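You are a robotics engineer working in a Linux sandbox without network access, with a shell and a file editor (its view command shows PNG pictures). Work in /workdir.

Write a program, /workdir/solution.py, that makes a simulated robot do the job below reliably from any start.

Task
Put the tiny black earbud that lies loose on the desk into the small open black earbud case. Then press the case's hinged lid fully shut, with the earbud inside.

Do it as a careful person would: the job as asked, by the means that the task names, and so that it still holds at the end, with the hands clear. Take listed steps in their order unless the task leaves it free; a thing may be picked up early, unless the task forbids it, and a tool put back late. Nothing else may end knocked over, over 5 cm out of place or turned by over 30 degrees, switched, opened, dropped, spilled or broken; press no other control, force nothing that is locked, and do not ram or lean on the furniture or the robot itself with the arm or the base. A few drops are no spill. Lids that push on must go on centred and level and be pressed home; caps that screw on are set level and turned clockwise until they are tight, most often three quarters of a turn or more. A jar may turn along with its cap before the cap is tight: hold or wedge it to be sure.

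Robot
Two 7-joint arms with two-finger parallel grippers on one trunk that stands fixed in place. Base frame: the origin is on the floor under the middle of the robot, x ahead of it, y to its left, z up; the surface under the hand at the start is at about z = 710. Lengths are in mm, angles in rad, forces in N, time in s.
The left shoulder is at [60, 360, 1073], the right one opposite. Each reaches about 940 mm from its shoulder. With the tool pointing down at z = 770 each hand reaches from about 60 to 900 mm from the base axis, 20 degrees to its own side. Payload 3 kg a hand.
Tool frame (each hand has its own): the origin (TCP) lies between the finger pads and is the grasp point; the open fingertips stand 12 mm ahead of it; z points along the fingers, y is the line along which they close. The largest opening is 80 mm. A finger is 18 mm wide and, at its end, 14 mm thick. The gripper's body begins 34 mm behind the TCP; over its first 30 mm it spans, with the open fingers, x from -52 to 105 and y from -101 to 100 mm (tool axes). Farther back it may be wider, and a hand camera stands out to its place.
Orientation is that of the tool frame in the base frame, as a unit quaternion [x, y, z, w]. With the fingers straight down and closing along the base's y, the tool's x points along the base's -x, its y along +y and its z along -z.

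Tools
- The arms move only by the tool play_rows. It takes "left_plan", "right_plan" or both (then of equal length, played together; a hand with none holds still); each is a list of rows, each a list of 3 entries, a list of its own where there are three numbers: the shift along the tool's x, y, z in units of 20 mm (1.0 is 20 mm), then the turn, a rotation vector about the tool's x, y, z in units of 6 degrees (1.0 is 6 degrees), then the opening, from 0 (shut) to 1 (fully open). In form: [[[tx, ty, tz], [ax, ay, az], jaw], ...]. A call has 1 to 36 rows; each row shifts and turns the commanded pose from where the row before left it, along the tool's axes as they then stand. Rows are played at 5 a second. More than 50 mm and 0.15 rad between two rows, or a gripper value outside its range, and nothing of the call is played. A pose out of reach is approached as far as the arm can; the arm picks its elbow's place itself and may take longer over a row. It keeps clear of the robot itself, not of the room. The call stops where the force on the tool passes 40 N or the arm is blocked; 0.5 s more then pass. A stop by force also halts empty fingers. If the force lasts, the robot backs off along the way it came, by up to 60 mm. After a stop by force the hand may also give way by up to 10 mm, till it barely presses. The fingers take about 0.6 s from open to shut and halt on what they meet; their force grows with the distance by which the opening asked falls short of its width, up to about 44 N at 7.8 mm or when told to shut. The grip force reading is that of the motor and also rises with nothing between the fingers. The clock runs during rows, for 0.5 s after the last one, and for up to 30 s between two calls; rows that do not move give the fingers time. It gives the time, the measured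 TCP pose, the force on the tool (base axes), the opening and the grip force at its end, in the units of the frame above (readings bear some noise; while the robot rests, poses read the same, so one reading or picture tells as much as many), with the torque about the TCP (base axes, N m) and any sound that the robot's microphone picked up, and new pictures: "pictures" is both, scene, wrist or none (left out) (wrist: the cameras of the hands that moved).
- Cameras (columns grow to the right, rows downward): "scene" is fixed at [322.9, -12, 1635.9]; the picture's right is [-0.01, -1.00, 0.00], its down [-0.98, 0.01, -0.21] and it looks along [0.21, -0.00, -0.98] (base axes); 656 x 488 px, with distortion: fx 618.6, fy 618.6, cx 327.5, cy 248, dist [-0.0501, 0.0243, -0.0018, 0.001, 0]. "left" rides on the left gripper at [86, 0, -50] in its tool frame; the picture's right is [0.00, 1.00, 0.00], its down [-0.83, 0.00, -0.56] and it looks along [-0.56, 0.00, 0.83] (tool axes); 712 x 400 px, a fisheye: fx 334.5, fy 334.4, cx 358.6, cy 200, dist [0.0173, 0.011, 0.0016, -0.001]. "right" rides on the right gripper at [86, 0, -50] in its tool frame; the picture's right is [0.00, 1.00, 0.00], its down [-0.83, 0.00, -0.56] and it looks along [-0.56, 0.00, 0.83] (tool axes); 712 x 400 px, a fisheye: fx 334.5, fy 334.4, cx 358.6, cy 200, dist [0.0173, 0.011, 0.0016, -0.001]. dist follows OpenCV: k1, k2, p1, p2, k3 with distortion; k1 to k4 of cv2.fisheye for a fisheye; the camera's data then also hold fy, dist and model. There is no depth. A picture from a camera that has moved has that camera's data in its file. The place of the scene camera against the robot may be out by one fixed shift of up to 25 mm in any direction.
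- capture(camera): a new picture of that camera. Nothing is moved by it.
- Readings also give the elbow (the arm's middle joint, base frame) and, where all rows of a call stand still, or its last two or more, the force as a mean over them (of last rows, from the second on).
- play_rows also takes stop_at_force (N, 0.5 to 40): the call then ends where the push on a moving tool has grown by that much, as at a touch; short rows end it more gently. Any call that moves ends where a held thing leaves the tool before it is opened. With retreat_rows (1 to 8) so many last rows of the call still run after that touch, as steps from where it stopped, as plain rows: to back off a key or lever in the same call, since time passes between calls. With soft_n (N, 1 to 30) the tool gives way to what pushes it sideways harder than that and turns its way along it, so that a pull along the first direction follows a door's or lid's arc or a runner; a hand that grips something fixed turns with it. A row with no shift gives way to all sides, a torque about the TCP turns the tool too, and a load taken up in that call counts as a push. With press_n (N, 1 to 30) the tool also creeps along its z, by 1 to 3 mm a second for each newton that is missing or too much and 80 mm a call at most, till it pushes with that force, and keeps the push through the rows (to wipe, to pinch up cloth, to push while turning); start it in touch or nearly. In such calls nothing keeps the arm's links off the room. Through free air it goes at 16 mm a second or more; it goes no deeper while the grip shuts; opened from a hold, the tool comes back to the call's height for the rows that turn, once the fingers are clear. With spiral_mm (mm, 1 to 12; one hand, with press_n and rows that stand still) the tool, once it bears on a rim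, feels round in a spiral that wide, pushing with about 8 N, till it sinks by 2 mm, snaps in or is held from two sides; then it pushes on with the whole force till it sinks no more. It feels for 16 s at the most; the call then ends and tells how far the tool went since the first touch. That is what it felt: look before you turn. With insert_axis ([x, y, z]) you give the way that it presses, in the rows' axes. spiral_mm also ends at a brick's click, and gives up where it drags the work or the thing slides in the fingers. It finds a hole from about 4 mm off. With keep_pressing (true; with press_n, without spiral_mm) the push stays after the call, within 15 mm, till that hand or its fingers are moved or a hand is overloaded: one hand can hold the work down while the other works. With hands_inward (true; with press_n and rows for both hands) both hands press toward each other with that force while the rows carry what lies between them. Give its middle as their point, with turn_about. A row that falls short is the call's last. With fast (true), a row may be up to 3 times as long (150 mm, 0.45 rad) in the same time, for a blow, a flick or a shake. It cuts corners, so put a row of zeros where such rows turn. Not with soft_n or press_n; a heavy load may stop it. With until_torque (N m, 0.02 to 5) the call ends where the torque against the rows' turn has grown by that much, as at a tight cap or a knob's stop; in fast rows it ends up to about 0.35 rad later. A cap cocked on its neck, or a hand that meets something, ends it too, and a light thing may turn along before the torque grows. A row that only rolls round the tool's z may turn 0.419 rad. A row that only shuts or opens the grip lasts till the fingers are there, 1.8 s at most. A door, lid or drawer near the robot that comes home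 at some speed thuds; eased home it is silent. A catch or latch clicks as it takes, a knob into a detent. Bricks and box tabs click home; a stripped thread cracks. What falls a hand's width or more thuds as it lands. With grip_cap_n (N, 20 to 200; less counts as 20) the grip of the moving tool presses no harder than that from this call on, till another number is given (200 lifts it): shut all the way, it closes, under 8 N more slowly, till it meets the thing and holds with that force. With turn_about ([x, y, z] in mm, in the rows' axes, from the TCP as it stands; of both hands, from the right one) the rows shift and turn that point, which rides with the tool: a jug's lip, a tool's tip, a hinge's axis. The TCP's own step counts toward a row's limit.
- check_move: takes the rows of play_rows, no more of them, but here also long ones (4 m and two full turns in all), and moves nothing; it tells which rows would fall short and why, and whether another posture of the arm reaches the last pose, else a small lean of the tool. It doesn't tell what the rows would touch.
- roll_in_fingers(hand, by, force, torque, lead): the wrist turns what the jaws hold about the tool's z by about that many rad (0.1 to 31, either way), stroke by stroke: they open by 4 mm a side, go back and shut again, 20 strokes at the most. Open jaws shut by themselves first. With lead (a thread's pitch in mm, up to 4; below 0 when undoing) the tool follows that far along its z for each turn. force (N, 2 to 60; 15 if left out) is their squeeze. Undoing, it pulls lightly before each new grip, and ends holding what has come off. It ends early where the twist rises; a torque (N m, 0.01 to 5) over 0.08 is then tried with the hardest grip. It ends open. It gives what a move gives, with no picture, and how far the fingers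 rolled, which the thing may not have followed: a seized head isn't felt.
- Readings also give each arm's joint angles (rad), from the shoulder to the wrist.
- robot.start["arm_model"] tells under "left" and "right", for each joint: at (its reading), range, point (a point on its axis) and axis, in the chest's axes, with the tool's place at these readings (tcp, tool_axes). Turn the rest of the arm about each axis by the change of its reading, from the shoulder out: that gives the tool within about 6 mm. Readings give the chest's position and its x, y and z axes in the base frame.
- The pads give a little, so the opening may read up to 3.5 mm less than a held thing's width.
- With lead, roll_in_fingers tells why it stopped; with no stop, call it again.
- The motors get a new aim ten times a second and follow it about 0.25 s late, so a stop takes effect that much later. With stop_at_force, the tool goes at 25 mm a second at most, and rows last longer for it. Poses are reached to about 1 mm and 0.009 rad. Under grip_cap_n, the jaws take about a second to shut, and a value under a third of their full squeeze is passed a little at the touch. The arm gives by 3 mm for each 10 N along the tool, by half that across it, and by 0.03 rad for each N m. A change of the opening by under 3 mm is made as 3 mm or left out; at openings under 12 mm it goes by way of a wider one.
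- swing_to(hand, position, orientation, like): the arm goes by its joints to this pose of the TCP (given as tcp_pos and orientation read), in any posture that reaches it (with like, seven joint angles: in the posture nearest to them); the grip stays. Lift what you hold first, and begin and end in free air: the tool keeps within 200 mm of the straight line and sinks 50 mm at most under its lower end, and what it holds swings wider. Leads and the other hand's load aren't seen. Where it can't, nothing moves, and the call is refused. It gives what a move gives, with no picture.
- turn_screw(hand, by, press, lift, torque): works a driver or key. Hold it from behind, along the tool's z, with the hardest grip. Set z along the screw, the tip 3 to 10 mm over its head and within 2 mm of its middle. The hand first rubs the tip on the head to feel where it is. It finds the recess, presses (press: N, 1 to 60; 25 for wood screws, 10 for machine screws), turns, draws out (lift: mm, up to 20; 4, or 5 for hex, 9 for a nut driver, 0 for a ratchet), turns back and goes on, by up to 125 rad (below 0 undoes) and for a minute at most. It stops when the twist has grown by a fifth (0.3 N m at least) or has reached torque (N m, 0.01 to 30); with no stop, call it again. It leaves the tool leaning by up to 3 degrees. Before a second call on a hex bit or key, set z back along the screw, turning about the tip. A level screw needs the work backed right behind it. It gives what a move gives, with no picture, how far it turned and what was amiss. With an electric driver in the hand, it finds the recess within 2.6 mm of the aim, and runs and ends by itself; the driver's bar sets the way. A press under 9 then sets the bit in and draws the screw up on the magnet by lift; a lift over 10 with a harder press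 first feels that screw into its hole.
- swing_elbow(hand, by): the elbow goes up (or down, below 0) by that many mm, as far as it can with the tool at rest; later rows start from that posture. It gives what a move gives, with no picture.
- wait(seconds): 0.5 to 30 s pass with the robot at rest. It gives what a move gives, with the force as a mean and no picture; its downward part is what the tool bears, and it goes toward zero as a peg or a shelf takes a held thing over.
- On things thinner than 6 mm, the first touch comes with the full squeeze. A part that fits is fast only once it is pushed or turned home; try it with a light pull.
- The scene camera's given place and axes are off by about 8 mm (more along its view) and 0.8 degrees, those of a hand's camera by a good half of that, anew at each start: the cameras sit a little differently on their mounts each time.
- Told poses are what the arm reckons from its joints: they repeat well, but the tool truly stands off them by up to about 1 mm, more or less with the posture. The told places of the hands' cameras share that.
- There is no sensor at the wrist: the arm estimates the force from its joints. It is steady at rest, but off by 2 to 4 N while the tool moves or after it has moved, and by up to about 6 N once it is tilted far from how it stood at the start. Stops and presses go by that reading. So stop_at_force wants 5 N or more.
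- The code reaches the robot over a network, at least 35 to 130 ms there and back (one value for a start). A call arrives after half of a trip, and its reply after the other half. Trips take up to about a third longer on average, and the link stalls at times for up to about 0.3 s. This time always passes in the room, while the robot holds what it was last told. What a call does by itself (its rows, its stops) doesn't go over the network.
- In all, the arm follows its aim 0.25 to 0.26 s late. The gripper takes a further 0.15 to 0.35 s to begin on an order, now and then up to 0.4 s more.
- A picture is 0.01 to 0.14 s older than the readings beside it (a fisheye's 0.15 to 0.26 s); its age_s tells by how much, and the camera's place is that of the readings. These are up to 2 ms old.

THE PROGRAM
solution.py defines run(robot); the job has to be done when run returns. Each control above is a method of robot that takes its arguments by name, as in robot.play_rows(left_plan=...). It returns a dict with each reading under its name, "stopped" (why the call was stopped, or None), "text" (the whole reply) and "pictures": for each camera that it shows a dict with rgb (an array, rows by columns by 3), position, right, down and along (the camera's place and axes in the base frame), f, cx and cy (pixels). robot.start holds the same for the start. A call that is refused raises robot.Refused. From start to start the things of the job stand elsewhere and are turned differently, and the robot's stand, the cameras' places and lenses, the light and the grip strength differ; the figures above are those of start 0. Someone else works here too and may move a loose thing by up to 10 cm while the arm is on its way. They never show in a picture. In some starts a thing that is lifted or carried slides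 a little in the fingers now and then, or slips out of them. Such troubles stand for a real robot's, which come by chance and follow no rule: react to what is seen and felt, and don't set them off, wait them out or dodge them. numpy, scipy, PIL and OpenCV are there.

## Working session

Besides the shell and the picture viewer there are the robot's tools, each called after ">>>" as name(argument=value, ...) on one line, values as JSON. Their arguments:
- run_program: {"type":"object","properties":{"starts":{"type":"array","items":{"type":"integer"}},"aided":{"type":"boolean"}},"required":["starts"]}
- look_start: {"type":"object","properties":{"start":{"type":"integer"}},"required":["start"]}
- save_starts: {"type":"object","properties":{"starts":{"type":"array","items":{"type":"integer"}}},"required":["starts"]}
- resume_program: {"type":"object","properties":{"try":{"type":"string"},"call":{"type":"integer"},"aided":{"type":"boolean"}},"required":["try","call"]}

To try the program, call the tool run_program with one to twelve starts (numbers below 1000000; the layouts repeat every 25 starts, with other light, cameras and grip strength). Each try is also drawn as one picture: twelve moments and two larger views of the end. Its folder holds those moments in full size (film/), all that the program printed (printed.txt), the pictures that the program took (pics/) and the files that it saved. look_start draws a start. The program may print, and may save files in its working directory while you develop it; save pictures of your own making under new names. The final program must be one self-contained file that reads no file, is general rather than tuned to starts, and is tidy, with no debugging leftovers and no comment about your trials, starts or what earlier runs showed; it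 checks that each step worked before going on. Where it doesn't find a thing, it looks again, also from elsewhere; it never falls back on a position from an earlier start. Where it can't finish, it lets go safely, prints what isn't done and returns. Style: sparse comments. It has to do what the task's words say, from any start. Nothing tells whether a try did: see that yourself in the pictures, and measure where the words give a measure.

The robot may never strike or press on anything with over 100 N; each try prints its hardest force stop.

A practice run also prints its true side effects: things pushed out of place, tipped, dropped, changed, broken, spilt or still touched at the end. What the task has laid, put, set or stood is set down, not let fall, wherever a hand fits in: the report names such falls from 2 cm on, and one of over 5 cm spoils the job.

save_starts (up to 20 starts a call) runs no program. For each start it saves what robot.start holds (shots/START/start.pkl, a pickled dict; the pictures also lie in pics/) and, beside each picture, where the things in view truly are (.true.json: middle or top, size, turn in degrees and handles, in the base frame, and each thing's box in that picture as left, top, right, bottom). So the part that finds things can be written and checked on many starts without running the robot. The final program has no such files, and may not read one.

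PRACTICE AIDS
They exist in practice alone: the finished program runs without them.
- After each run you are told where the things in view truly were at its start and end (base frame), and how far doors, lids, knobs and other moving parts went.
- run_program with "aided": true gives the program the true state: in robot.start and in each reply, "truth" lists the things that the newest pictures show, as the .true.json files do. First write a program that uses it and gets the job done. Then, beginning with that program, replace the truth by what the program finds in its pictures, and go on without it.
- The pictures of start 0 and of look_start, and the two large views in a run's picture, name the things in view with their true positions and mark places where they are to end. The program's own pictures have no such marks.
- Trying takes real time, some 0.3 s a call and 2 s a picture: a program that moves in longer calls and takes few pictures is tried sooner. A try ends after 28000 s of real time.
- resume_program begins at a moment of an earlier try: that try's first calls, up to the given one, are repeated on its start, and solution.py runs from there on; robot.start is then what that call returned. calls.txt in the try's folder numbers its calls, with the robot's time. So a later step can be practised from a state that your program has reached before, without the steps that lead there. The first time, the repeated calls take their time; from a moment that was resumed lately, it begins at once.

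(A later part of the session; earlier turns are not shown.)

```bash
cd /workdir; cat src/b_vision.py
```

```text
# ---------------------------------------------------------------- what things look like

def slab(half, corner, levels):
    """The corners of a rounded box, from pairs of height and inset."""
    angle = (np.arange(4)[:, None] * 90 + np.linspace(0, 90, 7)).ravel()
    middle = np.repeat([[1, 1], [-1, 1], [-1, -1], [1, -1]], 7, 0) * (np.array(half) - corner)
    return np.vstack([np.c_[middle + (corner - inset) * heading(angle), np.full(28, z)] for z, inset in levels])


CASE_BODY = slab(CASE_HALF, CASE_CORNER, [(0, 3), (4.3, 0), (18.4, 0), (CASE_RIM, 0.5)])
CASE_LID = slab(CASE_HALF, CASE_CORNER, [(22.7, 1.5), (23.7, 0), (30.2, 0), (32.65, 3.1)])
BUD_BODY = slab([8.55, 7.05], 5.7, [(0, 1.5), (2, 0), (8, 0), (10, 1.5)])
BUD_TIP = slab([3.8, 3.8], 3.8, [(6.5, 3), (7.5, 1.1), (10.2, 0), (12.9, 1.1), (13.9, 3)]) + [6, 4.1, 0]


def case_parts(case):
    lid = (CASE_LID - HINGE) @ turn("x", max(case[4], -8)) + HINGE
    return [to_world(part, case) for part in (CASE_BODY, lid)]


def bud_parts(bud):
    return [to_world(part, bud) for part in (BUD_BODY, BUD_TIP)]


def silhouette(parts, step, view, place):
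    """The outline of a thing made of convex parts: its points, as a function of the place, and their normals."""
    offsets = [part - view.eye() for part in parts(place)]
    sight = np.vstack(offsets).mean(0)
    right = unit(np.cross(sight, view.axes[1]))
    frame = np.array([right, np.cross(unit(sight), right)])
    flats = [(part @ frame.T * (sight @ sight / np.maximum(part @ sight, 1))[:, None]) for part in offsets]
    hulls = [spatial.ConvexHull(flat) for flat in flats]
    picks, first, weights, normals = np.eye(sum(map(len, flats))), 0, [], []
    for flat, hull in zip(flats, hulls):
        a, b = hull.vertices, np.roll(hull.vertices, -1)
        sides = flat[b] - flat[a]
        marks = np.r_[0, np.cumsum(np.linalg.norm(sides, axis=1))]
        side, share = np.divmod(np.interp(np.linspace(0, marks[-1], int(min(marks[-1] / step, 200)), endpoint=False),
                                          marks, range(len(marks))), 1)
        side, share = side.astype(int), share[:, None]
        points, outward = flat[a[side]] + share * sides[side], unit(sides[side, ::-1] * [1, -1])
        bare = np.all([((points + way * outward) @ other.equations[:, :2].T + other.equations[:, 2]).max(1) > 0
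                       for other in hulls if other is not hull for way in (0.3, step, 2 * step)], 0)
        weights.append((picks[first + a[side]] * (1 - share) + picks[first + b[side]] * share)[bare])
        normals.append(outward[bare] @ frame)
        first += len(flat)
    weights = np.vstack(weights)
    return lambda moved: weights @ np.vstack(parts(moved)), np.vstack(normals)


case_outline = functools.partial(silhouette, case_parts, 2.5)
bud_outline = functools.partial(silhouette, bud_parts, 1.2)


def straight(edges):
    """Points and normals along edges given as (start, end, normal, number of points)."""
    return (np.vstack([np.linspace(a, b, count) for a, b, _, count in edges]),
            np.vstack([np.tile(normal, (count, 1)) for *_, normal, count in edges]))


MAT_EDGES = [((14, 0, MAT), (Room.MAT_DEPTH - 14, 0, MAT), (0, 1, 0), 50),
             ((0, -14, MAT), (0, -130, MAT), (-1, 0, 0), 20),
             ((Room.MAT_DEPTH, -14, MAT), (Room.MAT_DEPTH, -100, MAT), (1, 0, 0), 20)]
DESK_EDGES = [((Room.FRONT, 10, 0), (Room.FRONT, 270, 0), (1, 0, 0), 50),
              ((80, Room.LEFT, 0), (330, Room.LEFT, 0), (0, -1, 0), 15)]
PAD_EDGES = [((8.75, 9.5, -3), (8.75, 9.5, 9), (0, 1, 0), 10),
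             ((8.75, 3.5, 10.2), (8.75, 8, 10.2), (0, 0, 1), 6),
             ((-8.75, 3.5, -5.3), (-8.75, 7, -5.3), (-1, 0, 0), 4)]


def flat_outline(edges, view, corner):
    points, normals = straight(edges)
    points[:, 2] *= ((to_local(view.eye(), corner) - points) * normals).sum(1) < 0
    return functools.partial(to_world, points), normals @ turn("z", corner[3]).T


mat_outline = functools.partial(flat_outline, MAT_EDGES)
desk_outline = functools.partial(flat_outline, MAT_EDGES + DESK_EDGES)


def pad_outline(view, _=None):
    """The edges of the dark finger pads."""
    points, normals = straight(PAD_EDGES)
    points[:, 1] += view.opening / 2
    points, normals = (np.vstack([part, part * [1, -1, 1]]) @ view.tool.T for part in (points, normals))
    return lambda _=None: points + view.tcp, normals


# ---------------------------------------------------------------- a hand camera's picture

class View:
    """The mount is the camera's error against its given place: a shift and a turn in the tool frame."""

    MOUNT_PLAY = np.array([5, 5, 5, 0.4, 0.4, 0.4])

    def __init__(self, picture, tcp, tool, opening, mount, laden=False):
        self.tcp, self.tool, self.opening, self.mount, self.laden = tcp, tool, opening, mount, laden
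        self.axes = np.array([picture[name] for name in ("right", "down", "along")], float)
        self.focus, self.centre = np.array([picture["f"], picture["fy"]]), np.array([picture["cx"], picture["cy"]])
        self.lens = np.r_[np.array(picture["dist"])[::-1], 1]
        self.grey = cv2.GaussianBlur(np.asarray(picture["rgb"], np.float32)[..., :2].mean(2), (0, 0), 0.7)
        self.shades = np.log(self.grey + 6)
        self.clear = None

    def eye(self, mount=None):
        return self.tcp + self.tool @ (CAMERA + (self.mount if mount is None else mount)[:3])

    def project(self, points, mount=None):
        mount = self.mount if mount is None else mount
        axes = self.axes @ Rotation.from_rotvec(self.tool @ mount[3:], degrees=True).as_matrix().T
        rays = (points - self.eye(mount)) @ axes.T
        radius = np.hypot(rays[..., :1], rays[..., 1:2]) + 1e-9
        angle = np.minimum(np.arctan2(radius, rays[..., 2:]), 1.5)
        return self.centre + self.focus * rays[..., :2] * (angle * np.polyval(self.lens, angle ** 2) / radius)

    def mask(self, room, parts=()):
        """Leave out the pixels that show the lens's rim, the hand, the furniture or these convex parts."""
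        size = self.grey.shape[::-1]
        spread = (np.dstack(np.meshgrid(*(np.arange(2, side, 5) for side in size))) - self.centre) / self.focus
        radius, angles = np.linalg.norm(spread, axis=-1, keepdims=True) + 1e-9, np.linspace(0, 1.5, 50)
        angle = np.interp(radius, angles * np.polyval(self.lens, angles ** 2), angles)
        clear = angle[..., 0] < 1.04
        if room is not None:
            rays = np.dstack([spread / radius * np.sin(angle), np.cos(angle)]) @ self.axes
            far = (self.eye()[2] - DESK) / np.maximum(-rays[..., 2:], 0.2)
            clear &= np.all([room.gap(self.eye() + rays * far * share) > 3 for share in np.linspace(0.05, 1, 36)], 0)
        clear = cv2.resize(clear.astype(np.uint8), size, interpolation=cv2.INTER_NEAREST)
        tip = box_points([-8.75, -1.5, -4.6], [8.75, 14.3, 11], 20)
        link = np.array([(x, y + out, z) for x in (-9, 9) for y in (7, 15) for z, out in ((-4.6, 0), (-24, 16), (-40, 16))])
        hand = [(part + [0, self.opening / 2, 0]) * [1, side, 1] for part in (tip, link) for side in (1, -1)]
        hand += [box_points([-12, -9, -6], [12, 9, 15], 30)] * self.laden
        for part in [*parts, *(part @ self.tool.T + self.tcp for part in hand)]:
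            cv2.fillConvexPoly(clear, cv2.convexHull(self.project(part).astype(np.int32)), 0)
        self.clear = cv2.erode(clear, np.ones((5, 5), np.uint8), borderValue=0) > 0
        return self

    def shows(self, pixels):
        columns, rows = np.moveaxis(np.clip(pixels.round(), 0, np.array(self.grey.shape[::-1]) - 1).astype(int), -1, 0)
        return self.clear[rows, columns]

    def shade(self, points, masked=True):
        """The logarithm of the brightness at the points, NaN where the picture doesn't show them."""
        pixels = self.project(points)
        shades = ndimage.map_coordinates(self.shades, np.moveaxis(pixels, -1, 0)[::-1], order=1, cval=np.nan)
        return np.where(self.shows(pixels), shades, np.nan) if masked else shades

    def scale(self, points):
        """Pixels per mm."""
        return self.focus[0] / np.linalg.norm(points - self.eye(), axis=-1).mean()

    def edges(self, points, normals, reach):
        """The steepest rise in brightness along each normal: its pixel, its direction and whether it is distinct."""
        pixels = self.project(points)
        across = unit(self.project(points + 0.1 * normals) - pixels + 1e-9)
        ways = np.arange(-reach - 1, reach + 1.1, 0.25)
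        lines = pixels[:, None] + ways[:, None] * across[:, None]
        grey = ndimage.map_coordinates(self.grey, np.moveaxis(lines, -1, 0)[::-1], order=1) + 6
        rise = (grey[:, 8:] - grey[:, :-8]) / np.sqrt(grey[:, 8:] + grey[:, :-8])
        best, rows = rise.argmax(1), np.arange(len(points))
        distinct = (best > 0) & (best < rise.shape[1] - 1) & (grey[rows, best + 8] > 1.15 * grey[rows, best])
        return lines[rows, best + 4], across, distinct


# ---------------------------------------------------------------- fitting shapes to pictures

NO_SHIFT = np.zeros((1, 3))


def contrast(view, points, normals, margin, masked=True):
    """For each outline point, from -1 to 1: whether it is dark on its inner side; NaN where it isn't seen."""
    outer, inner = (view.shade(points + side * margin * normals, masked) for side in (1, -1))
    return np.tanh((outer - inner) / 0.4)


def polls(views, outline, place, shifts, margin):
    """For each view: the contrast along an outline at each shift from the place, and each point's share in its area."""
    for view in views:
        points, normals = outline(view, place)
        points = points(place)
        yield (contrast(view, points + shifts[:, None], normals, max(margin, 1.5 / view.scale(points))),
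               ((points - points.mean(0)) * normals).sum(1))


def match(*trial, needed=0.5):
    """How well an outline fits the pictures: 1 at best, less where not the needed part of it is seen."""
    total, seen = np.sum([np.mean([np.nan_to_num(votes), np.isfinite(votes)], -1) for votes, _ in polls(*trial)], 0)
    return total / np.maximum(seen + 0.05, needed)


def evidence(*trial):
    """How much dark an outline explains, so that a whole thing wins over a part of it."""
    return sum(np.nansum((votes - 0.35) * shares, 1) for votes, shares in polls(*trial))


def sweep(views, outline, places, reach, step, measure=match):
    """The best fit on a grid round each of the places, the best first."""
    ways = np.arange(-reach, reach + 0.1, step)
    shifts = combine(ways, ways, [0])
    scores = np.array([measure(views, outline, place, shifts, step) for place in places])
    fits = np.array(places)
    fits[:, :3] += shifts[scores.argmax(1)]
    return fits[np.argsort(-scores.max(1))]


def refine(views, things, reaches, free_mount=False):
    """Draw outlines onto the edges near them. Each thing is (outline, place, play); returns the places.

    The views share one mount, which may be fitted along with them, whole or in part.
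    """
    mount = views[0].mount
    values = np.concatenate([mount, *(place for _, place, _ in things)])
    play = np.concatenate([View.MOUNT_PLAY * free_mount, *(play for *_, play in things)])
    free, prior = play > 0, np.r_[np.zeros(6), values[6:]]
    cuts = np.cumsum([6, *(len(place) for _, place, _ in things)])[:-1]

    def residuals(guess, targets):
        values[free] = guess
        error, *places = np.split(values, cuts)
        return np.concatenate([(guess - prior[free]) / play[free] / 2, *(
            ((view.project(points(places[number])[used], error) - pixels) * across).sum(1)
            for view, number, points, used, pixels, across in targets)])

    for reach in reaches:
        targets = []
        for view in views:
            for number, ((outline, _, _), place) in enumerate(zip(things, np.split(values, cuts)[1:])):
                points, normals = outline(view, place)
                pixels, across, used = view.edges(points(place), normals, max(reach * view.scale(points(place)), 2))
                used &= view.shows(pixels) | (outline is pad_outline)
                targets.append((view, number, points, used, pixels[used], across[used]))
        values[free] = optimize.least_squares(residuals, values[free], args=(targets,), x_scale=play[free],
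                                              loss="cauchy", f_scale=max(reach / 2, 0.5), max_nfev=8).x
        mount[:] = values[:6]
    return np.split(values, cuts)[1:]


def calibrate(views, room):
    """Fit the camera's mount to the finger pads and the mat; returns the score and the mat's corner."""
    shifts = combine(*[np.arange(-13.2, 13.3, 1.2)] * 3)
    score = -((shifts / View.MOUNT_PLAY[:3]) ** 2).sum(1) / 2
    views[0].mount[:] = 0
    for view in views:
        points, normals = pad_outline(view)
        score += np.nansum(contrast(view, points() - (shifts @ view.tool.T)[:, None], normals, 0.8, masked=False), 1)
    views[0].mount[:3] = shifts[score.argmax()]
    corner = sweep([view.mask(room) for view in views], desk_outline, [room.corner], 30, 2)[0]
    play = [5, 5, 0, 0.02]
    corner, = refine(views, [(desk_outline, corner, play)], (14, 8, 4), free_mount=np.arange(6) > 2)
    corner = refine(views, [(pad_outline, [], []), (mat_outline, corner, play)], (4, 2.5, 1.5, 1), free_mount=True)[1]
    return match(views, desk_outline, corner, NO_SHIFT, 2)[0], corner


def spots(views, room, radius, margin, height):
    """Where something dark of about that size lies on the desk, the likeliest first."""
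    ring = circle(1, 0, 16)
    grid = to_world(combine(range(0, 345, 3), range(-150, 390, 3), [height]), room.corner).reshape(115, -1, 3)
    votes = np.concatenate([np.fmin(*np.split(contrast(view, grid[:, :, None] + radius * ring, ring, margin), 2, -1))
                            for view in views], -1)
    score = np.nansum(votes, -1) / np.maximum(np.isfinite(votes).sum(-1), 8) * (room.gap(grid) > radius / 2)
    score = ndimage.gaussian_filter(score, radius / 9)
    peaks = (score == ndimage.maximum_filter(score, radius // 2 + 3)) & (score > 0.1)
    return [np.r_[spot[:2], room.level(spot)] for spot in grid[peaks][np.argsort(-score[peaks])[:6]]]


def fit(views, outline, seeds, turns, reach, step, play):
    """The best fit at the seeds, turned in any of these ways, as (score, place)."""
    best = 0, None
    for seed in seeds:
        places = [refine(views, [(outline, place, play)], (2 * step, step, 1, 0.7))[0]
                  for place in sweep(views, outline, [np.r_[seed, way] for way in turns], reach, step, evidence)[:10]]
        place = max(places, key=lambda place: evidence(views, outline, place, NO_SHIFT, 1)[0])
        score = match(views, outline, place, NO_SHIFT, 1, needed=0.75)[0]
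        best = (score, place) if score > best[0] else best
        if score > 0.8:
            break
    return best


def find_case(views, room, yaws, lids):
    seeds = spots([view.mask(room) for view in views], room, 32, 22, 14)[:3]
    return fit(views, case_outline, seeds, combine(yaws, lids), 28, 4, [5, 5, 0, 8, 10])


def find_bud(views, room, case):
    seeds = spots([view.mask(room, case_parts(case)) for view in views], room, 9, 6, 6)
    return fit(views, bud_outline, seeds, range(0, 360, 30), 4, 1, [3, 3, 0, 20])


def slip(view, outline, place):
    """How well a thing fits at about its place, how much better farther off, and the slight shift that suits it."""
    shifts = combine(*[np.arange(-18, 18.1, 0.75)] * 2, [0])
    scores = match([view], outline, place, shifts, 1)
    best = np.argmax(scores - 0.015 * (shifts ** 2).sum(1))
    return scores[best], scores.max() - scores[best], shifts[best]


def askew(view, pitch):
    """Signs that the held earbud is off its seat: more than a glint is light there, and the other side is dark."""
    middle, line = view.tcp + view.tool @ held_bud(pitch)[:, :3].mean(0), view.tool[:, 1]
    probes = middle + np.outer([-3, 3, -6, 6, 10, -10], unit(np.cross(middle - view.eye(), line)))
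    *seat, beside = np.split(np.median(view.shade(probes[:, None] + np.outer(range(-4, 5), line), masked=False), 1), 3)
    pads = view.tcp + combine([8.75], np.array([-1, 1]) * (view.opening / 2 + 5), range(0, 9, 2)) @ view.tool.T
    return np.max(np.minimum(*seat) - np.maximum(beside, np.median(view.shade(pads, masked=False))))


def filled(view, case):
    """How well the earbud's outline fits something lighter in the dark of the open case."""
    shifts = to_world(combine(np.arange(-22, 22.1, 1.2), np.arange(-8.4, 8.5, 1.2), [CASE_FLOOR]), case) - case[:3]
    sight = case[:3] + [0, 0, 8] + np.outer(range(0, 70, 2), unit(view.eye() - case[:3]))
    shifts, view = shifts[(case_gap(sight[:, None] + shifts, case) > 2).all(0)], view.mask(None)
    return max(-match([view], bud_outline, np.r_[case[:3], yaw], shifts, 1.5, needed=1).min(initial=0)
               for yaw in range(0, 360, 20))
```

```bash
cd /workdir; cat src/c_arm.py; cat src/d_plan.py
```

```text
# ---------------------------------------------------------------- one arm

class Arm:
    def __init__(self, robot, side):
        self.robot, self.side = robot, side
        model = robot.start["arm_model"][side]
        chest, origin = np.array(robot.start["chest axes"]), np.array(robot.start["chest position"])
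        self.zero, self.limits = np.array(model["at"]), np.array(model["range"])
        self.pivots, self.axes = np.array(model["point"]) @ chest + origin, unit(np.array(model["axis"]) @ chest)
        self.tcp, self.tool = np.array(model["tcp"]) @ chest + origin, (np.array(model["tool_axes"]) @ chest).T
        self.home = np.array([390, 440 if side == "left" else -440, 1080, 0, 0, 80.0])
        self.mount = np.zeros(6)
        self.calibrated = self.squeezing = self.clicked = False
        self.reply = robot.start
        self.pose = np.zeros(6)
        self.resync()

    def receive(self, reply):
        self.reply = reply
        self.clicked |= any(line.startswith("heard") and "click" in line for line in reply["text"].splitlines())

    def read(self, name):
        return np.array(self.reply[f"{self.side}_{name}"], float)

    def measured(self):
        return self.read("tcp_pos"), Rotation.from_quat(self.read("orientation")).as_matrix()

    def resync(self):
        self.aim = position, axes = self.measured()
        yaw = np.degrees(np.arctan2(-axes[0, 1], axes[1, 1]))
        pitch = np.degrees(np.arctan2(axes[2, 0], -axes[2, 2]))
        self.pose = np.r_[position, self.pose[3] + wrap(yaw - self.pose[3]), pitch, self.read("width")]

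    def play(self, poses, hold=0, **options):
        """One row for each pose; a stop raises Retry."""
        poses = list(poses) + [poses[-1]] * hold
        for first in range(0, len(poses), 36):
            rows = []
            for pose in poses[first:first + 36]:
                (position, axes), self.aim, self.pose = self.aim, (pose[:3], tool_axes(pose)), pose
                twist = Rotation.from_matrix(axes.T @ self.aim[1]).as_rotvec(degrees=True)
                jaw = 0.0 if self.squeezing else float(np.clip(pose[5] / 80, 0, 1))
                rows.append([((pose[:3] - position) @ axes / 20).tolist(), (twist / 6).tolist(), jaw])
            try:
                self.receive(self.robot.play_rows(**{f"{self.side}_plan": rows}, **options))
            except self.robot.Refused as refusal:
                self.resync()
                raise Retry(f"a move was refused: {refusal}")
            if self.reply["stopped"] or "now the measured one" in self.reply["text"]:
                self.resync()
                raise Retry(f"the arm stopped: {self.reply['stopped']}")

    def move(self, *path, step=8.0, **options):
        poses = []
        for goal in path:
            start = poses[-1] if poses else self.pose
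            if span(start, goal) > 0.01 or not poses:
                poses += [*between(np.array([start, goal]), step), goal]
        self.play(poses, **options)

    def rest(self):
        self.receive(self.robot.wait(seconds=0.5))

    def squeeze(self):
        self.squeezing = True
        self.play([self.pose], hold=9, grip_cap_n=20)
        self.pose = opened(self.pose, self.read("width"))
        return self.pose[5]

    def release(self, opening):
        self.squeezing = False
        self.play([opened(self.pose, opening)], hold=4)

    def unwrapped(self, strokes):
        """The strokes with their yaw in the turn that suits the last joint."""
        way = np.sign(self.axes[6] @ self.tool[:, 2])
        middle = self.pose[3] + way * np.degrees(self.read("joint angles")[6] - self.limits[6].mean())
        strokes = strokes.copy()
        strokes[..., 3] += middle + wrap(strokes[:, :1, 3] - middle) - strokes[:, :1, 3]
        return strokes

    def within_reach(self, poses):
        """A quick test: whether the wrist can lie within an arm's length of the shoulder."""
        along = tool_axes(poses)[..., 2]
        offset = poses[..., :3] - 207 * along - self.pivots[0]
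        ahead = (offset * along).sum(-1)
        return np.hypot(np.linalg.norm(offset - ahead[..., None] * along, axis=-1) - 88, ahead) < 716

    def chain(self, joints):
        axes, shift = np.tile(np.eye(3), (len(joints), 1, 1)), np.zeros((len(joints), 3))
        pivots, hinges = [], []
        for pivot, axis, angle in zip(self.pivots, self.axes, (joints - self.zero).T):
            pivots.append(axes @ pivot + shift)
            hinges.append(axes @ axis)
            axes = axes @ Rotation.from_rotvec(np.outer(angle, axis)).as_matrix()
            shift = pivots[-1] - axes @ pivot
        return axes @ self.tcp + shift, axes @ self.tool, np.array(pivots), np.array(hinges)

    def foresee(self, room, path, jump=False):
        """The joint travel left (rad; below 0 out of reach) and the links' gap, step by step along paths.

        The arm is moved as its controller would. With jump, the way to a path's first pose doesn't count.
        """
        path = np.concatenate([np.broadcast_to(self.pose, path[:1].shape), path])
        joints = np.tile(self.read("joint angles"), (path.shape[1], 1))
        low, high = self.limits.T.copy()
        low[3] = 0.6  # the arm is stretched out near this elbow angle
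        slack, gaps = [], []
        lead = len(between(path[:2], 25)) - 1 if jump else 0
        for poses in between(path, 25):
            for sweep in range(5):
                tcp, axes, pivots, hinges = self.chain(joints)
                twist = Rotation.from_matrix(tool_axes(poses) @ np.swapaxes(axes, 1, 2)).as_rotvec()
                error = np.c_[(poses[:, :3] - tcp) / 1000, twist]
                jacobian = np.concatenate([np.cross(hinges, tcp - pivots) / 1000, hinges], -1).transpose(1, 2, 0)
                square = jacobian @ np.swapaxes(jacobian, 1, 2) + 1e-5 * np.eye(6)
                change = (np.swapaxes(jacobian, 1, 2) @ np.linalg.solve(square, error[..., None]))[..., 0]
                joints = joints + change / np.maximum(np.abs(change).max(1, keepdims=True) / 0.3, 1)
                if sweep and np.mean(np.abs(error).max(1) < 0.02) > 0.9:
                    break
            elbow, wrist, offset = pivots[3], pivots[4], hinges[5] * 78
            links = np.array([wrist, wrist + offset, wrist + offset + 0.25 * (elbow - wrist), (wrist + elbow) / 2, elbow])
            gaps.append(room.gap(links).min(0) - LINK_RADIUS)
            slack.append(np.where(np.abs(error).max(1) > 0.02, -1, np.minimum(joints - low, high - joints).min(1) - 0.1))
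        return np.array([slack[lead:], gaps[lead:]])


# ---------------------------------------------------------------- strokes: a few poses that do one thing, with a cost

def corners(strokes):
    return np.swapaxes(strokes, 0, 1)


def steps(strokes, step=7):
    """The poses along the strokes, last first."""
    return np.concatenate([between(corners(strokes), step)[::-1], strokes[None, :, 0]])


def keeps(poses, *rules):
    """Which strokes, given as their poses step by step, obey every rule (gap, shape, margin)."""
    clear = np.ones(poses.shape[1], bool)
    for step in poses:
        for gap, shape, margin in rules:
            clear[clear] = least(gap, shape, step[clear]) > margin
    return clear


def open_case_gap(points):
    return case_gap(points, np.array([0, 0, 0, 0, LID_OPEN]))


def dipping(goal, rise, slant=1):
    """Strokes that come down to the goal, along the fingers or (slant 0) upright."""
    down = tool_axes(goal)[..., 2]
    down[:, :2] *= np.reshape(slant, (-1, 1))
    return np.stack([shifted(goal, down * (rise / down[:, 2])[:, None]), goal], 1)


def tip_over(spot, height, yaw, pitch, side):
    """Poses with a fingertip's lowest part at that spot; side 0 is both fingers, shut."""
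    poses = np.c_[np.zeros((len(yaw), 2)), height + tip_drop(pitch), yaw, pitch, 80 * np.abs(side)]
    tip = np.c_[-8.75 * np.sign(pitch), 47 * side, np.full(len(yaw), 12)]
    poses[:, :2] = spot - np.einsum("nij,nj->ni", tool_axes(poses), tip)[:, :2]
    return poses


def pick_strokes(bud):
    """Grips from all sides. Off centre, one finger sweeps the earbud to the other."""
    grips = np.array([(46, 0), (64, 16), (64, -16), (80, 22), (80, -22), (80, 27), (80, -27)])
    hovers = np.array([(0, 30, 0), (25, 25, 4), (-25, 25, 4), (40, 12, 9), (-40, 12, 9)])
    yaw, pitch, grip, hover = combine(range(0, 360, 6), PITCHES, range(len(grips)), range(len(hovers))).T
    (opening, aside), (back, up, penalty) = grips[grip.astype(int)].T, hovers[hover.astype(int)].T
    goal = np.c_[bud[:2] + heading(yaw - 90) * aside[:, None], bud[2] + 1.5 + tip_drop(pitch), yaw, pitch, opening]
    cost = penalty + (pitch / 12) ** 2 + (aside / 7) ** 2 + (wrap(yaw - bud[3], 90) / 7) ** 2
    cost += np.abs(wrap(yaw - bud[3], 180)) / 45
    return np.stack([shifted(goal, np.c_[heading(yaw) * back[:, None], up]), goal], 1), cost


@functools.cache
def insert_strokes(grip_pitch, width, shallow):
    """In the case's frame, each as deep as it can go or (shallow) with the fingers hardly past the rim.

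    Only jaws that close along the case's length fit in. An earbud that is let go at a tilt, or clips
    the rim, tumbles and may end upright in the lid's way.
    """
    cargo, found, costs = held_bud(grip_pitch), [], []
    left = combine(range(0, 360, 10), PITCHES, (0, -10, 10))
    left = left[np.abs(left[:, 1] - grip_pitch) <= np.where(left[:, 0] % 180 == 90, 24, 0)]
    for fall, across in combine((1, 3, 5, 8, 11) * (not shallow) + (14, 17.5, 21, 26, 31), (0, -2, 2)):
        yaw, pitch, along = left.T
        goal = np.c_[np.zeros((len(left), 3)), yaw, pitch, np.full(len(left), width)]
        points = placed(cargo, goal)
        goal[:, :2] = np.c_[along, 0 * along + across] - points[..., :2].mean(1)
        goal[:, 2] = CASE_FLOOR + fall + np.maximum(tip_drop(pitch) - 1.5, -points[..., 2].min(1))
        strokes = dipping(goal, max(CASE_RIM + 11 - CASE_FLOOR - fall, 6))
        fit = keeps(steps(strokes), (open_case_gap, FINGERS, 2.8 if shallow or fall < 10 else 2),
                    (open_case_gap, cargo, 0.8), (open_case_gap, PALM, 4))
        fit[fit] = keeps(steps(opened(strokes[fit], width + RELEASE)), (open_case_gap, FINGERS, 0.7))
        cost = (pitch / 12) ** 2 + np.abs(along) / 3 + across ** 2 + np.abs(pitch - grip_pitch) * (0.2 + fall / 4)
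        found.append(strokes[fit])
        costs.append(cost[fit] + 1.3 * fall + 40 * (fall > 20))
        left = left[~fit]
    return np.concatenate(found), np.concatenate(costs)


def lid_spot(length, depth, angle):
    """Where a point of the lid lies, that far from the hinge and from the lid's rim."""
    return HINGE + turn("x", -angle) @ [0, -length, depth]


@functools.cache
def shut_strokes(angle):
    """In the case's frame: a fingertip rides on the lid as it turns.

    The hinge is too stiff for a level push, which would only slide the case. So an upright lid is
    drawn over by its top edge while the finger bears on it; after that it can be pressed down.
    """
    yaw, pitch, side, along = combine(range(0, 360, 10), PITCHES, (0, 1, -1), (0, -10, 10)).T
    ahead, aside = np.abs(heading(yaw)).T
    sole = np.where(side, 7, 14) * ahead + 8.75 * aside * (pitch == 0)  # half the tip's lowest part, across the case
    if angle > UPRIGHT:
        spots = [lid_spot(LID_LENGTH, 6, stage) + [0, 0, 1] for stage in (angle, (angle + LEANING) / 2, LEANING)]
        back = -sole  # a load on the edge's far side would hold the lid open
    else:
        spots = [lid_spot(27, LID, stage) for stage in (angle, angle / 2, 0)]
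        back = sole
    spots = [spots[0] + [0, 0, 16], *spots, spots[-1] * [1, 1, 0] + [0, 0, spots[0][2] + 8]]
    strokes = np.stack([tip_over(np.c_[along, across + back], height, yaw, pitch, side) for _, across, height in spots], 1)
    fit = keeps(corners(strokes), (open_case_gap, PALM, 4))
    cost = (pitch / 12) ** 2 + (14 - sole) / 2 + 4 * np.abs(side) + np.abs(along) / 3
    return strokes[fit], cost[fit]


def riding(pose, case, end):
    """From above the lid: the poses that keep the fingertip on it, without slipping, till it stands at end."""
    poses, count = [], int((case[4] - end) / 5) + 2
    forward = np.r_[heading(case[3] - 90), 0] * np.radians(case[4] - end) / (count - 1)
    for angle in np.linspace(case[4], end, count):
        for _ in range(8):
            gaps = lid_gap(points := placed(TIP_SKIN, pose), [*case[:4], angle])
            pose = raised(pose, -gaps.min())
        poses.append(pose)
        pose = shifted(pose, forward * (points[gaps.argmin(), 2] - case[2] - CASE_RIM))
    return np.array(poses)


@functools.cache
def hook_strokes(along):
    """In the case's frame: one finger dips into it, that far from its middle."""
    found, costs = [], []
    left = combine(range(0, 360, 10), PITCHES, (1, -1), (0, 1))
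    for depth, inward, across in combine((9, 6), (0, 4), (0, -4, 4)):
        yaw, pitch, side, slant = left.T
        goal = tip_over(np.array([along - np.sign(along) * inward, across]), CASE_RIM - depth, yaw, pitch, side)
        strokes = dipping(goal, depth + 7, slant)
        fit = keeps(steps(strokes), (open_case_gap, FINGERS, 2.2))
        fit[fit] = keeps(corners(strokes[fit]), (open_case_gap, PALM, 6))
        found.append(strokes[fit])
        costs.append(((pitch / 12) ** 2 + inward / 2 + abs(across) / 2 + 9 - depth)[fit])
        left = left[~fit]
    return np.concatenate(found), np.concatenate(costs)


@functools.cache
def clasp_strokes():
    """In the case's frame: grips on the shut case, across it or end to end."""
    side, skew, pitch, along, slant = combine(range(0, 360, 90), (0, -12, 12, -24, 24), PITCHES,
                                              (0, -9, 9, -16, 16), (1, 0, 2)).T
    endwise = side % 180 > 0
    goal = np.c_[along, 0 * along, 3 + tip_drop(pitch), side + skew, pitch, np.where(endwise, 80, 58)]
    strokes = dipping(goal, CASE_RIM + LID + 4, slant)
    fit = np.where(endwise, along == 0, np.abs(skew) < 20) & ((pitch != 0) | (slant == 1))
    fit[fit] = keeps(steps(strokes[fit]), (functools.partial(case_gap, case=np.zeros(5)), HAND, 4))
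    cost = (pitch / 14) ** 2 + np.abs(along) / 3 + 8 * endwise + np.abs(skew) / 2 + np.abs(slant - 1)
    return strokes[fit], cost[fit]


def stray(places, home):
    """How far out of place a thing is; 1 is the most that it may be."""
    return np.maximum(np.linalg.norm(places[..., :2] - home[:2], axis=-1) / 50, np.abs(wrap(places[..., 3] - home[3])) / 30)


def trailed(case, along, pulls, count=12):
    """The places that the case passes while a finger inside draws it along; it swings in behind the finger."""
    places, step = [np.tile(case, (len(pulls), 1))], pulls * (1 - 6 / np.linalg.norm(pulls, axis=1, keepdims=True)) / count
    for _ in range(count):
        place = places[-1].copy()
        lever = along[:, None] * heading(place[:, 3])
        place[:, 3] += np.degrees(lever[:, 0] * step[:, 1] - lever[:, 1] * step[:, 0]) / (along ** 2 + 44 ** 2)
< truncated lines 291-303 >
...1]])
    return np.array(chain[::-1]) if chain[-1] == 0 else None


def shunned(poses, faults):
    return 5.0 ** (span(poses[:, None], faults) < 55).sum(1)


class Planner:
    """Chooses strokes and routes for one arm among the furniture, the case and the earbud."""

    MARGINS = np.array([ROOMY, 11.0])

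    def __init__(self, arm, room, case, bud, grip=None, daring=False, wary=False, shallow=False):
        self.arm, self.room, self.case, self.bud, self.grip = arm, room, case, bud, grip
        self.daring, self.shallow, self.low = daring, shallow, grip is not None and not wary
        self.shape = HAND if grip is None else np.vstack([HAND, held_bud(grip[0])])

    def case_gap(self, points):
        return np.full(points.shape[:-1], 99.0) if self.case is None else case_gap(points, self.case)

    def bud_gap(self, points):
        return np.full(points.shape[:-1], 99.0) if self.bud is None else bud_gap(points, self.bud)

    def gaps(self, poses):
        """For each pose, its distance from the furniture and from all else."""
        points = placed(self.shape, poses)
        low = points[..., 2] < DESK + 75
        others = np.full(low.shape, 99.0)
        others[low] = np.min([gap(points[low]) for gap in (self.room.ground_gap, self.case_gap, self.bud_gap)], 0)
        return np.stack([self.room.gap(points).min(-1), others.min(-1)], -1)

    def rank(self, strokes, cost, fits=None, tight=None, count=6):
        """The best few strokes that are safe and within reach, as (cost, stroke)."""
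        tight = tight or (GRAZING if self.daring else TIGHT)
        strokes = self.arm.unwrapped(strokes)
        travel = span(self.arm.pose, strokes[:, 0])
        cost = cost + (0.01 if self.grip is None else 0.03) * travel + 2 * (travel > 12)
        order = np.argsort(cost)
        order = order[self.arm.within_reach(strokes[order]).all(1)]
        best = []
        for batch in np.array_split(order, len(order) // 400 + 1):
            if not len(batch) or len(best) >= count and best[-1][0] < cost[batch[0]]:
                break
            batch = batch[keeps(corners(strokes[batch]), (self.room.gap, PALM[::6], tight),
                                (self.room.gap, self.shape, tight), (self.room.ground_gap, PALM, 6))]
            if len(batch) and fits:
                batch = batch[fits(strokes[batch])]
            if len(batch):
                slack, room = self.arm.foresee(self.room, corners(strokes[batch]), jump=True).min(1)
                room = np.minimum(room, least(self.room.gap, self.shape, steps(strokes[batch], 14)).min(0))
                total = cost[batch] + np.interp(room, [GRAZING, 10, ROOMY], [80, 24, 0]) + 30 * np.maximum(0.2 - slack, 0)
                good = (room > tight) & (slack > 0)
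                best = sorted(best + list(zip(total[good], batch[good])))[:count]
        return [(total, strokes[number]) for total, number in best]

    def exposure(self, poses):
        """The harm if the earbud slipped here: it may bounce off the desk, and it is hard to see on the mat."""
        spot, height = poses[:, :3], poses[:, 2] - DESK
        return (self.grip is not None) * (6 * (self.room.from_edge(spot) < height / 2) + 2 * (self.room.level(spot) > DESK))

    def rates(self, poses, limits):
        """What a mm of travel costs. The earbud is best carried low over the bare desk; else the hand flies high."""
        gaps = np.concatenate([self.gaps(part) for part in np.array_split(poses, len(poses) // 200 + 1)])
        height = poses[:, 2] - DESK
        extra = np.maximum(height - 50, 0) / 5 if self.low else np.maximum(95 - height, 0) / 25
        extra += self.exposure(poses)
        extra += ((np.maximum(self.MARGINS - gaps, 0) / [3.5, 3]) ** 2).sum(-1)
        return np.where((gaps < limits).any(-1), BARRED, 1 + extra)

    def tolls(self, a, b, limits, faults):
        """What straight legs cost."""
        poses = np.linspace(a, b, 12).reshape(-1, 6)
        return span(a, b) * (self.rates(poses, limits) * shunned(poses, faults)).reshape(12, -1).mean(0)

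    def scatter(self, start, goal, count):
        """Random poses round the straight way, between the start and the goal."""
        share = RANDOM.uniform(-0.3, 1.3, (count, 1)).clip(0, 1)
        spread = RANDOM.choice([12, 25, 50, 100], (count, 1)) * [1, 1, 1, 0.3, 0.12, 0]
        spread[::2, 2] *= 0.15 if self.low else 1.3
        poses = start + share * (goal - start) + RANDOM.normal(size=(count, 6)) * spread
        return np.vstack([start, poses[self.arm.within_reach(poses) & (poses[:, 2] > DESK + 15)], goal])

    def route(self, stroke, count):
        """A cheap free path to the stroke's start over so many random poses, as (cost, path), or None."""
        start, goal, faults = self.arm.pose, stroke[0], np.zeros((0, 6))
        limits = np.minimum(self.gaps(np.array([start, goal])).min(0) - 1, [TIGHT + 2, 5])
        nodes = self.scatter(start, goal, count)
        rate = self.rates(nodes, limits)
        nodes, rate = nodes[rate < BARRED], rate[rate < BARRED]
        length, near = spatial.KDTree(nodes * SPAN).query(nodes * SPAN, min(20, len(nodes)))
        graph = sparse.csr_array(((length * (1 + length / 60) * (rate[:, None] + rate[near]) / 2).ravel(),
                                  (np.repeat(range(len(nodes)), near.shape[1]), near.ravel())))
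        graph = graph.maximum(graph.T)
        for _ in range(150):
            chain = cheapest(graph)
            if chain is None or len(faults) > min(count, 6):
                return None
            a, b = chain[:-1], chain[1:]
            barred = self.tolls(nodes[a], nodes[b], limits, faults[:0]) > BARRED / 12
            if barred.any():
                graph[a[barred], b[barred]] = np.inf
                continue
            i, j = np.triu_indices(len(chain), 1)
            i, j = np.array([i, j])[:, (j - i < 3) | (i % 2 + j % 2 == 0) | (j == len(chain) - 1)]
            shortcuts = 25 + self.tolls(nodes[chain[i]], nodes[chain[j]], limits, faults)
            path = nodes[chain[cheapest(sparse.csr_array((shortcuts, (i, j)), (len(chain),) * 2))]]
            poses, whole = between(path, 6), np.concatenate([path[1:], stroke[1:]])
            rates, (slack, room) = self.rates(poses, limits - 1), self.arm.foresee(self.room, whole[:, None])[..., 0]
            at_work = room[len(between(path, 25)) - 1:].min()
            strained = (slack <= 0) | (room < min(room[0] - 1, np.clip(at_work - 1, GRAZING, TIGHT + 2)))
            bad = np.concatenate([poses[rates == BARRED], between([start, *whole], 25)[strained]])
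            if not len(bad):
                return rates.mean() * span(path[:-1], path[1:]).sum(), path[1:]
            faults = np.vstack([faults, bad[len(bad) // 2]])
            graph.data *= shunned(nodes, faults[-1:])[graph.indices]
        return None

    def looks(self, target, yaw, distance, slant, opening):
        """Poses from which the hand's camera has a free view of the target in the middle of its picture."""
        swing, tilt, scale = combine(range(-120, 121, 15), range(-30, 16, 5), (0.85, 1, 1.15, 1.4)).T
        poses = opened(np.c_[np.zeros((len(swing), 3)), yaw + swing, 34 - slant + tilt, 0 * swing], opening)
        axes = tool_axes(poses)
        eyes = target - (scale * distance)[:, None] * (axes @ SIGHT)
        poses[:, :3] = eyes - axes @ CAMERA
        view = self.room.gap(np.linspace(eyes, target + [0, 0, 25], 20)).min(0)
        cost = np.abs(swing) + np.abs(tilt) + 100 * np.abs(scale - 1) + 4 * np.maximum(30 - view, 0)
        high = keeps(poses[None], (self.room.ground_gap, HAND, 70))
        return self.rank(poses[high, None], (cost + 10 * self.exposure(poses))[high], tight=25)

    def picks(self):
        def fits(strokes):
            closing = [strokes[:, -1] * [1, 1, 1, 1, 1, share] for share in (0.7, 0.45, 0.2)]
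            return keeps(np.concatenate([closing, steps(strokes, 12)]),
                         (self.room.ground_gap, FINGERS, 1.2), (self.case_gap, HAND, 4))

        strokes, cost = pick_strokes(self.bud)
        prospects = self.prospects()
        cost += np.interp(strokes[:, -1, 4], PITCHES, np.minimum(prospects - prospects.min(), REGRIP))
        spot = strokes[:, -1, :3]
        good = (self.room.level(spot) == self.bud[2]) & (self.room.from_edge(spot) > 8)
        return self.rank(strokes[good], cost[good], fits)

    def lays(self):
        """Strokes that set the held earbud down on the bare desk."""
        bay, (pitch, width) = self.room.bay(sky=35), self.grip
        crowding = np.maximum(70 - self.room.sky(bay), 0) + np.maximum(110 - np.linalg.norm(bay - self.case[:3], axis=1), 0)
        spot, yaw = combine(range(len(bay)), range(0, 360, 30)).T.astype(int)
        goal = np.c_[bay[spot] + [0, 0, 2 + tip_drop(pitch)], yaw, np.tile([pitch, width], (len(yaw), 1))]
        strokes = dipping(goal, 25, 0)
        clear = keeps(corners(strokes), (self.case_gap, FINGERS, 25), (self.case_gap, PALM, 10))
        return self.rank(strokes[clear], crowding[spot[clear]] / 2)

    def inserts(self, grip=None, **options):
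        strokes, cost = insert_strokes(*grip or self.grip, self.shallow)
        return self.rank(attach(strokes, self.case), cost, **options)

    def prospects(self):
        """What putting the earbud in will cost after a grip at each pitch."""
        return np.array([(self.inserts((pitch, 15), count=1) or [(BARRED,)])[0][0] for pitch in PITCHES])

    def shuts(self, **options):
        strokes, cost = shut_strokes(round(self.case[4] / 4) * 4)
        return self.rank(attach(strokes, self.case), cost, **options)

    def carries(self, goals, misses):
        """Strokes that lift the shut case a little and set it down at one of those places."""
        grips, cost = clasp_strokes()
        first = attach(grips, self.case)
        fit = self.arm.within_reach(first).all(1) & keeps(corners(first), (self.room.gap, HAND, GRAZING))
        grips, cost, first = grips[fit], cost[fit], first[fit]
        lasts = [attach(grips, np.r_[goal[:3], self.case[3] + wrap(goal[3] - self.case[3])])[:, ::-1] for goal in goals]
        strokes = [np.concatenate([first, raised(first[:, 1:], 8), raised(last[:, :1], 8), last], 1) for last in lasts]
        return self.rank(np.concatenate(strokes), np.add.outer(misses, cost).ravel()) if strokes else []

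    def returns(self, home):
        shifts = np.vstack([circle(radius, 0, count) for radius, count in ((0, 1), (14, 6), (26, 10), (35, 14))])
        spot, twist = combine(range(len(shifts)), (0, -10, 10, -19, 19)).T
        shifts = shifts[spot.astype(int)]
        goals = home[:4] + np.c_[shifts, twist]
        miss = (np.linalg.norm(shifts, axis=1) / 11) ** 2 + (twist / 7) ** 2
        good = self.passable(np.array([np.broadcast_to(home[:4], goals.shape), goals]))
        return self.carries(goals[good], miss[good])

    def regrips(self, home):
        """Strokes that carry the case into the open, turned as it was at home, where any grip can be had."""
        bay = self.room.bay()
        spot, twist = combine(range(0, len(bay), 3), (0, -30, 30, -60, 60)).T
        goals = np.c_[bay[spot.astype(int)], home[3] + twist]
        return self.carries(goals, np.linalg.norm(goals[:, :2] - home[:2], axis=1) / 5 + np.abs(twist) / 2)

    def workable(self, tight):
        """Whether what is left to do can be done with the case where it stands."""
        if self.bud is not None:
            kinds = [insert_strokes(pitch, 15, self.shallow) for pitch in PITCHES[PITCHES > -30]]
            strokes, cost = map(np.concatenate, zip(*kinds))
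            good = cost < (45 if tight > GRAZING else BARRED)
            if not self.rank(attach(strokes[good], self.case), cost[good], tight=tight, count=1):
                return False
        return bool(self.shuts(tight=tight, count=1))

    def pulls(self, worker, home, needed):
        """Strokes that draw the case to where the worker's hand can get at it, or at least toward there.

        Each comes as (cost, stroke, the case's place after it).
        """
        if self.daring and not needed:
            return []
        along, length, direction = combine((-16, 16), range(30, 211, 15), range(-114, 115, 12)).T
        pulls = heading(self.case[3] + direction) * (np.sign(along) * length)[:, None]
        tracks = trailed(self.case, along, pulls)
        ends, free = tracks[-1], self.passable(tracks)

        def hooks(useful, order, extra, count, good=lambda end: True):
            found, tried = [], []
            for i in np.flatnonzero(useful)[np.argsort(order[useful])]:
                like = [j for j in tried if along[j] == along[i]]
                if len(like) < count and all(np.linalg.norm(pulls[i] - pulls[j]) > 24 for j in like) and good(ends[i]):
                    tried.append(i)
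                    found += self.hooks(along[i], pulls[i], tracks[:, i], extra[i])
            return found

        extra = (length + np.maximum(120 - self.bud_gap(ends[:, :3]), 0)) / 8 + 15 * (stray(ends, home) > 0.72)
        found = hooks(free & (self.room.sky(ends) > 45), extra, extra, 5,
                      lambda end: Planner(worker, self.room, end, self.bud, shallow=self.shallow).workable(17))
        if not any(cost < 70 for cost, *_ in found):
            now, *left = spatial.KDTree(self.room.bay()).query(np.vstack([self.case, ends])[:, :3])[0]
            found += hooks(free & (left < now - 15) & (length < 100), left + length / 2, 50 + (left + length) / 8, 8)
        return sorted(found, key=lambda entry: entry[0])[:8]

    def passable(self, track):
        """Which of the case's tracks stay away from the desk's and the mat's edges and from other things."""
        turned = np.concatenate([heading(track[..., 3]), 0 * track[..., :1]], -1)
        tips = track[..., :3] + np.multiply.outer([-16, 16], turned)
        room, clear = self.room, True
        for gap, margin in ((room.from_edge, 28), (room.from_mat_edge, 28), (self.bud_gap, 42), (room.gap, 35)):
            gaps = gap(tips).min(0)
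            clear &= (gaps > np.minimum(margin, gaps[0] - 1)).all(0)
        return clear

    def hooks(self, along, pull, track, extra):
        def fits(strokes):
            clear = keeps(steps(strokes, 15), (self.room.ground_gap, FINGERS, 3), (self.bud_gap, HAND, 4))
            for share, place in zip(np.linspace(0, 1, len(track))[2::2], track[2::2]):
                poses = strokes[None, clear, 1] + share * np.r_[pull, 0, 0, 0, 0]
                lid = functools.partial(lid_gap, case=place)
                clear[clear] = keeps(poses, (lid, PALM, 5), (lid, FINGERS, 0))
            return clear

        strokes, cost = hook_strokes(along)
        strokes = attach(strokes, self.case)
        strokes = np.concatenate([strokes, shifted(strokes[:, ::-1], np.r_[pull, 0])], 1)
        cost = cost + extra + abs(track[-1, 3] - track[0, 3]) / 8
        return [(*entry, track[-1]) for entry in self.rank(strokes, cost, fits, count=2)]
```

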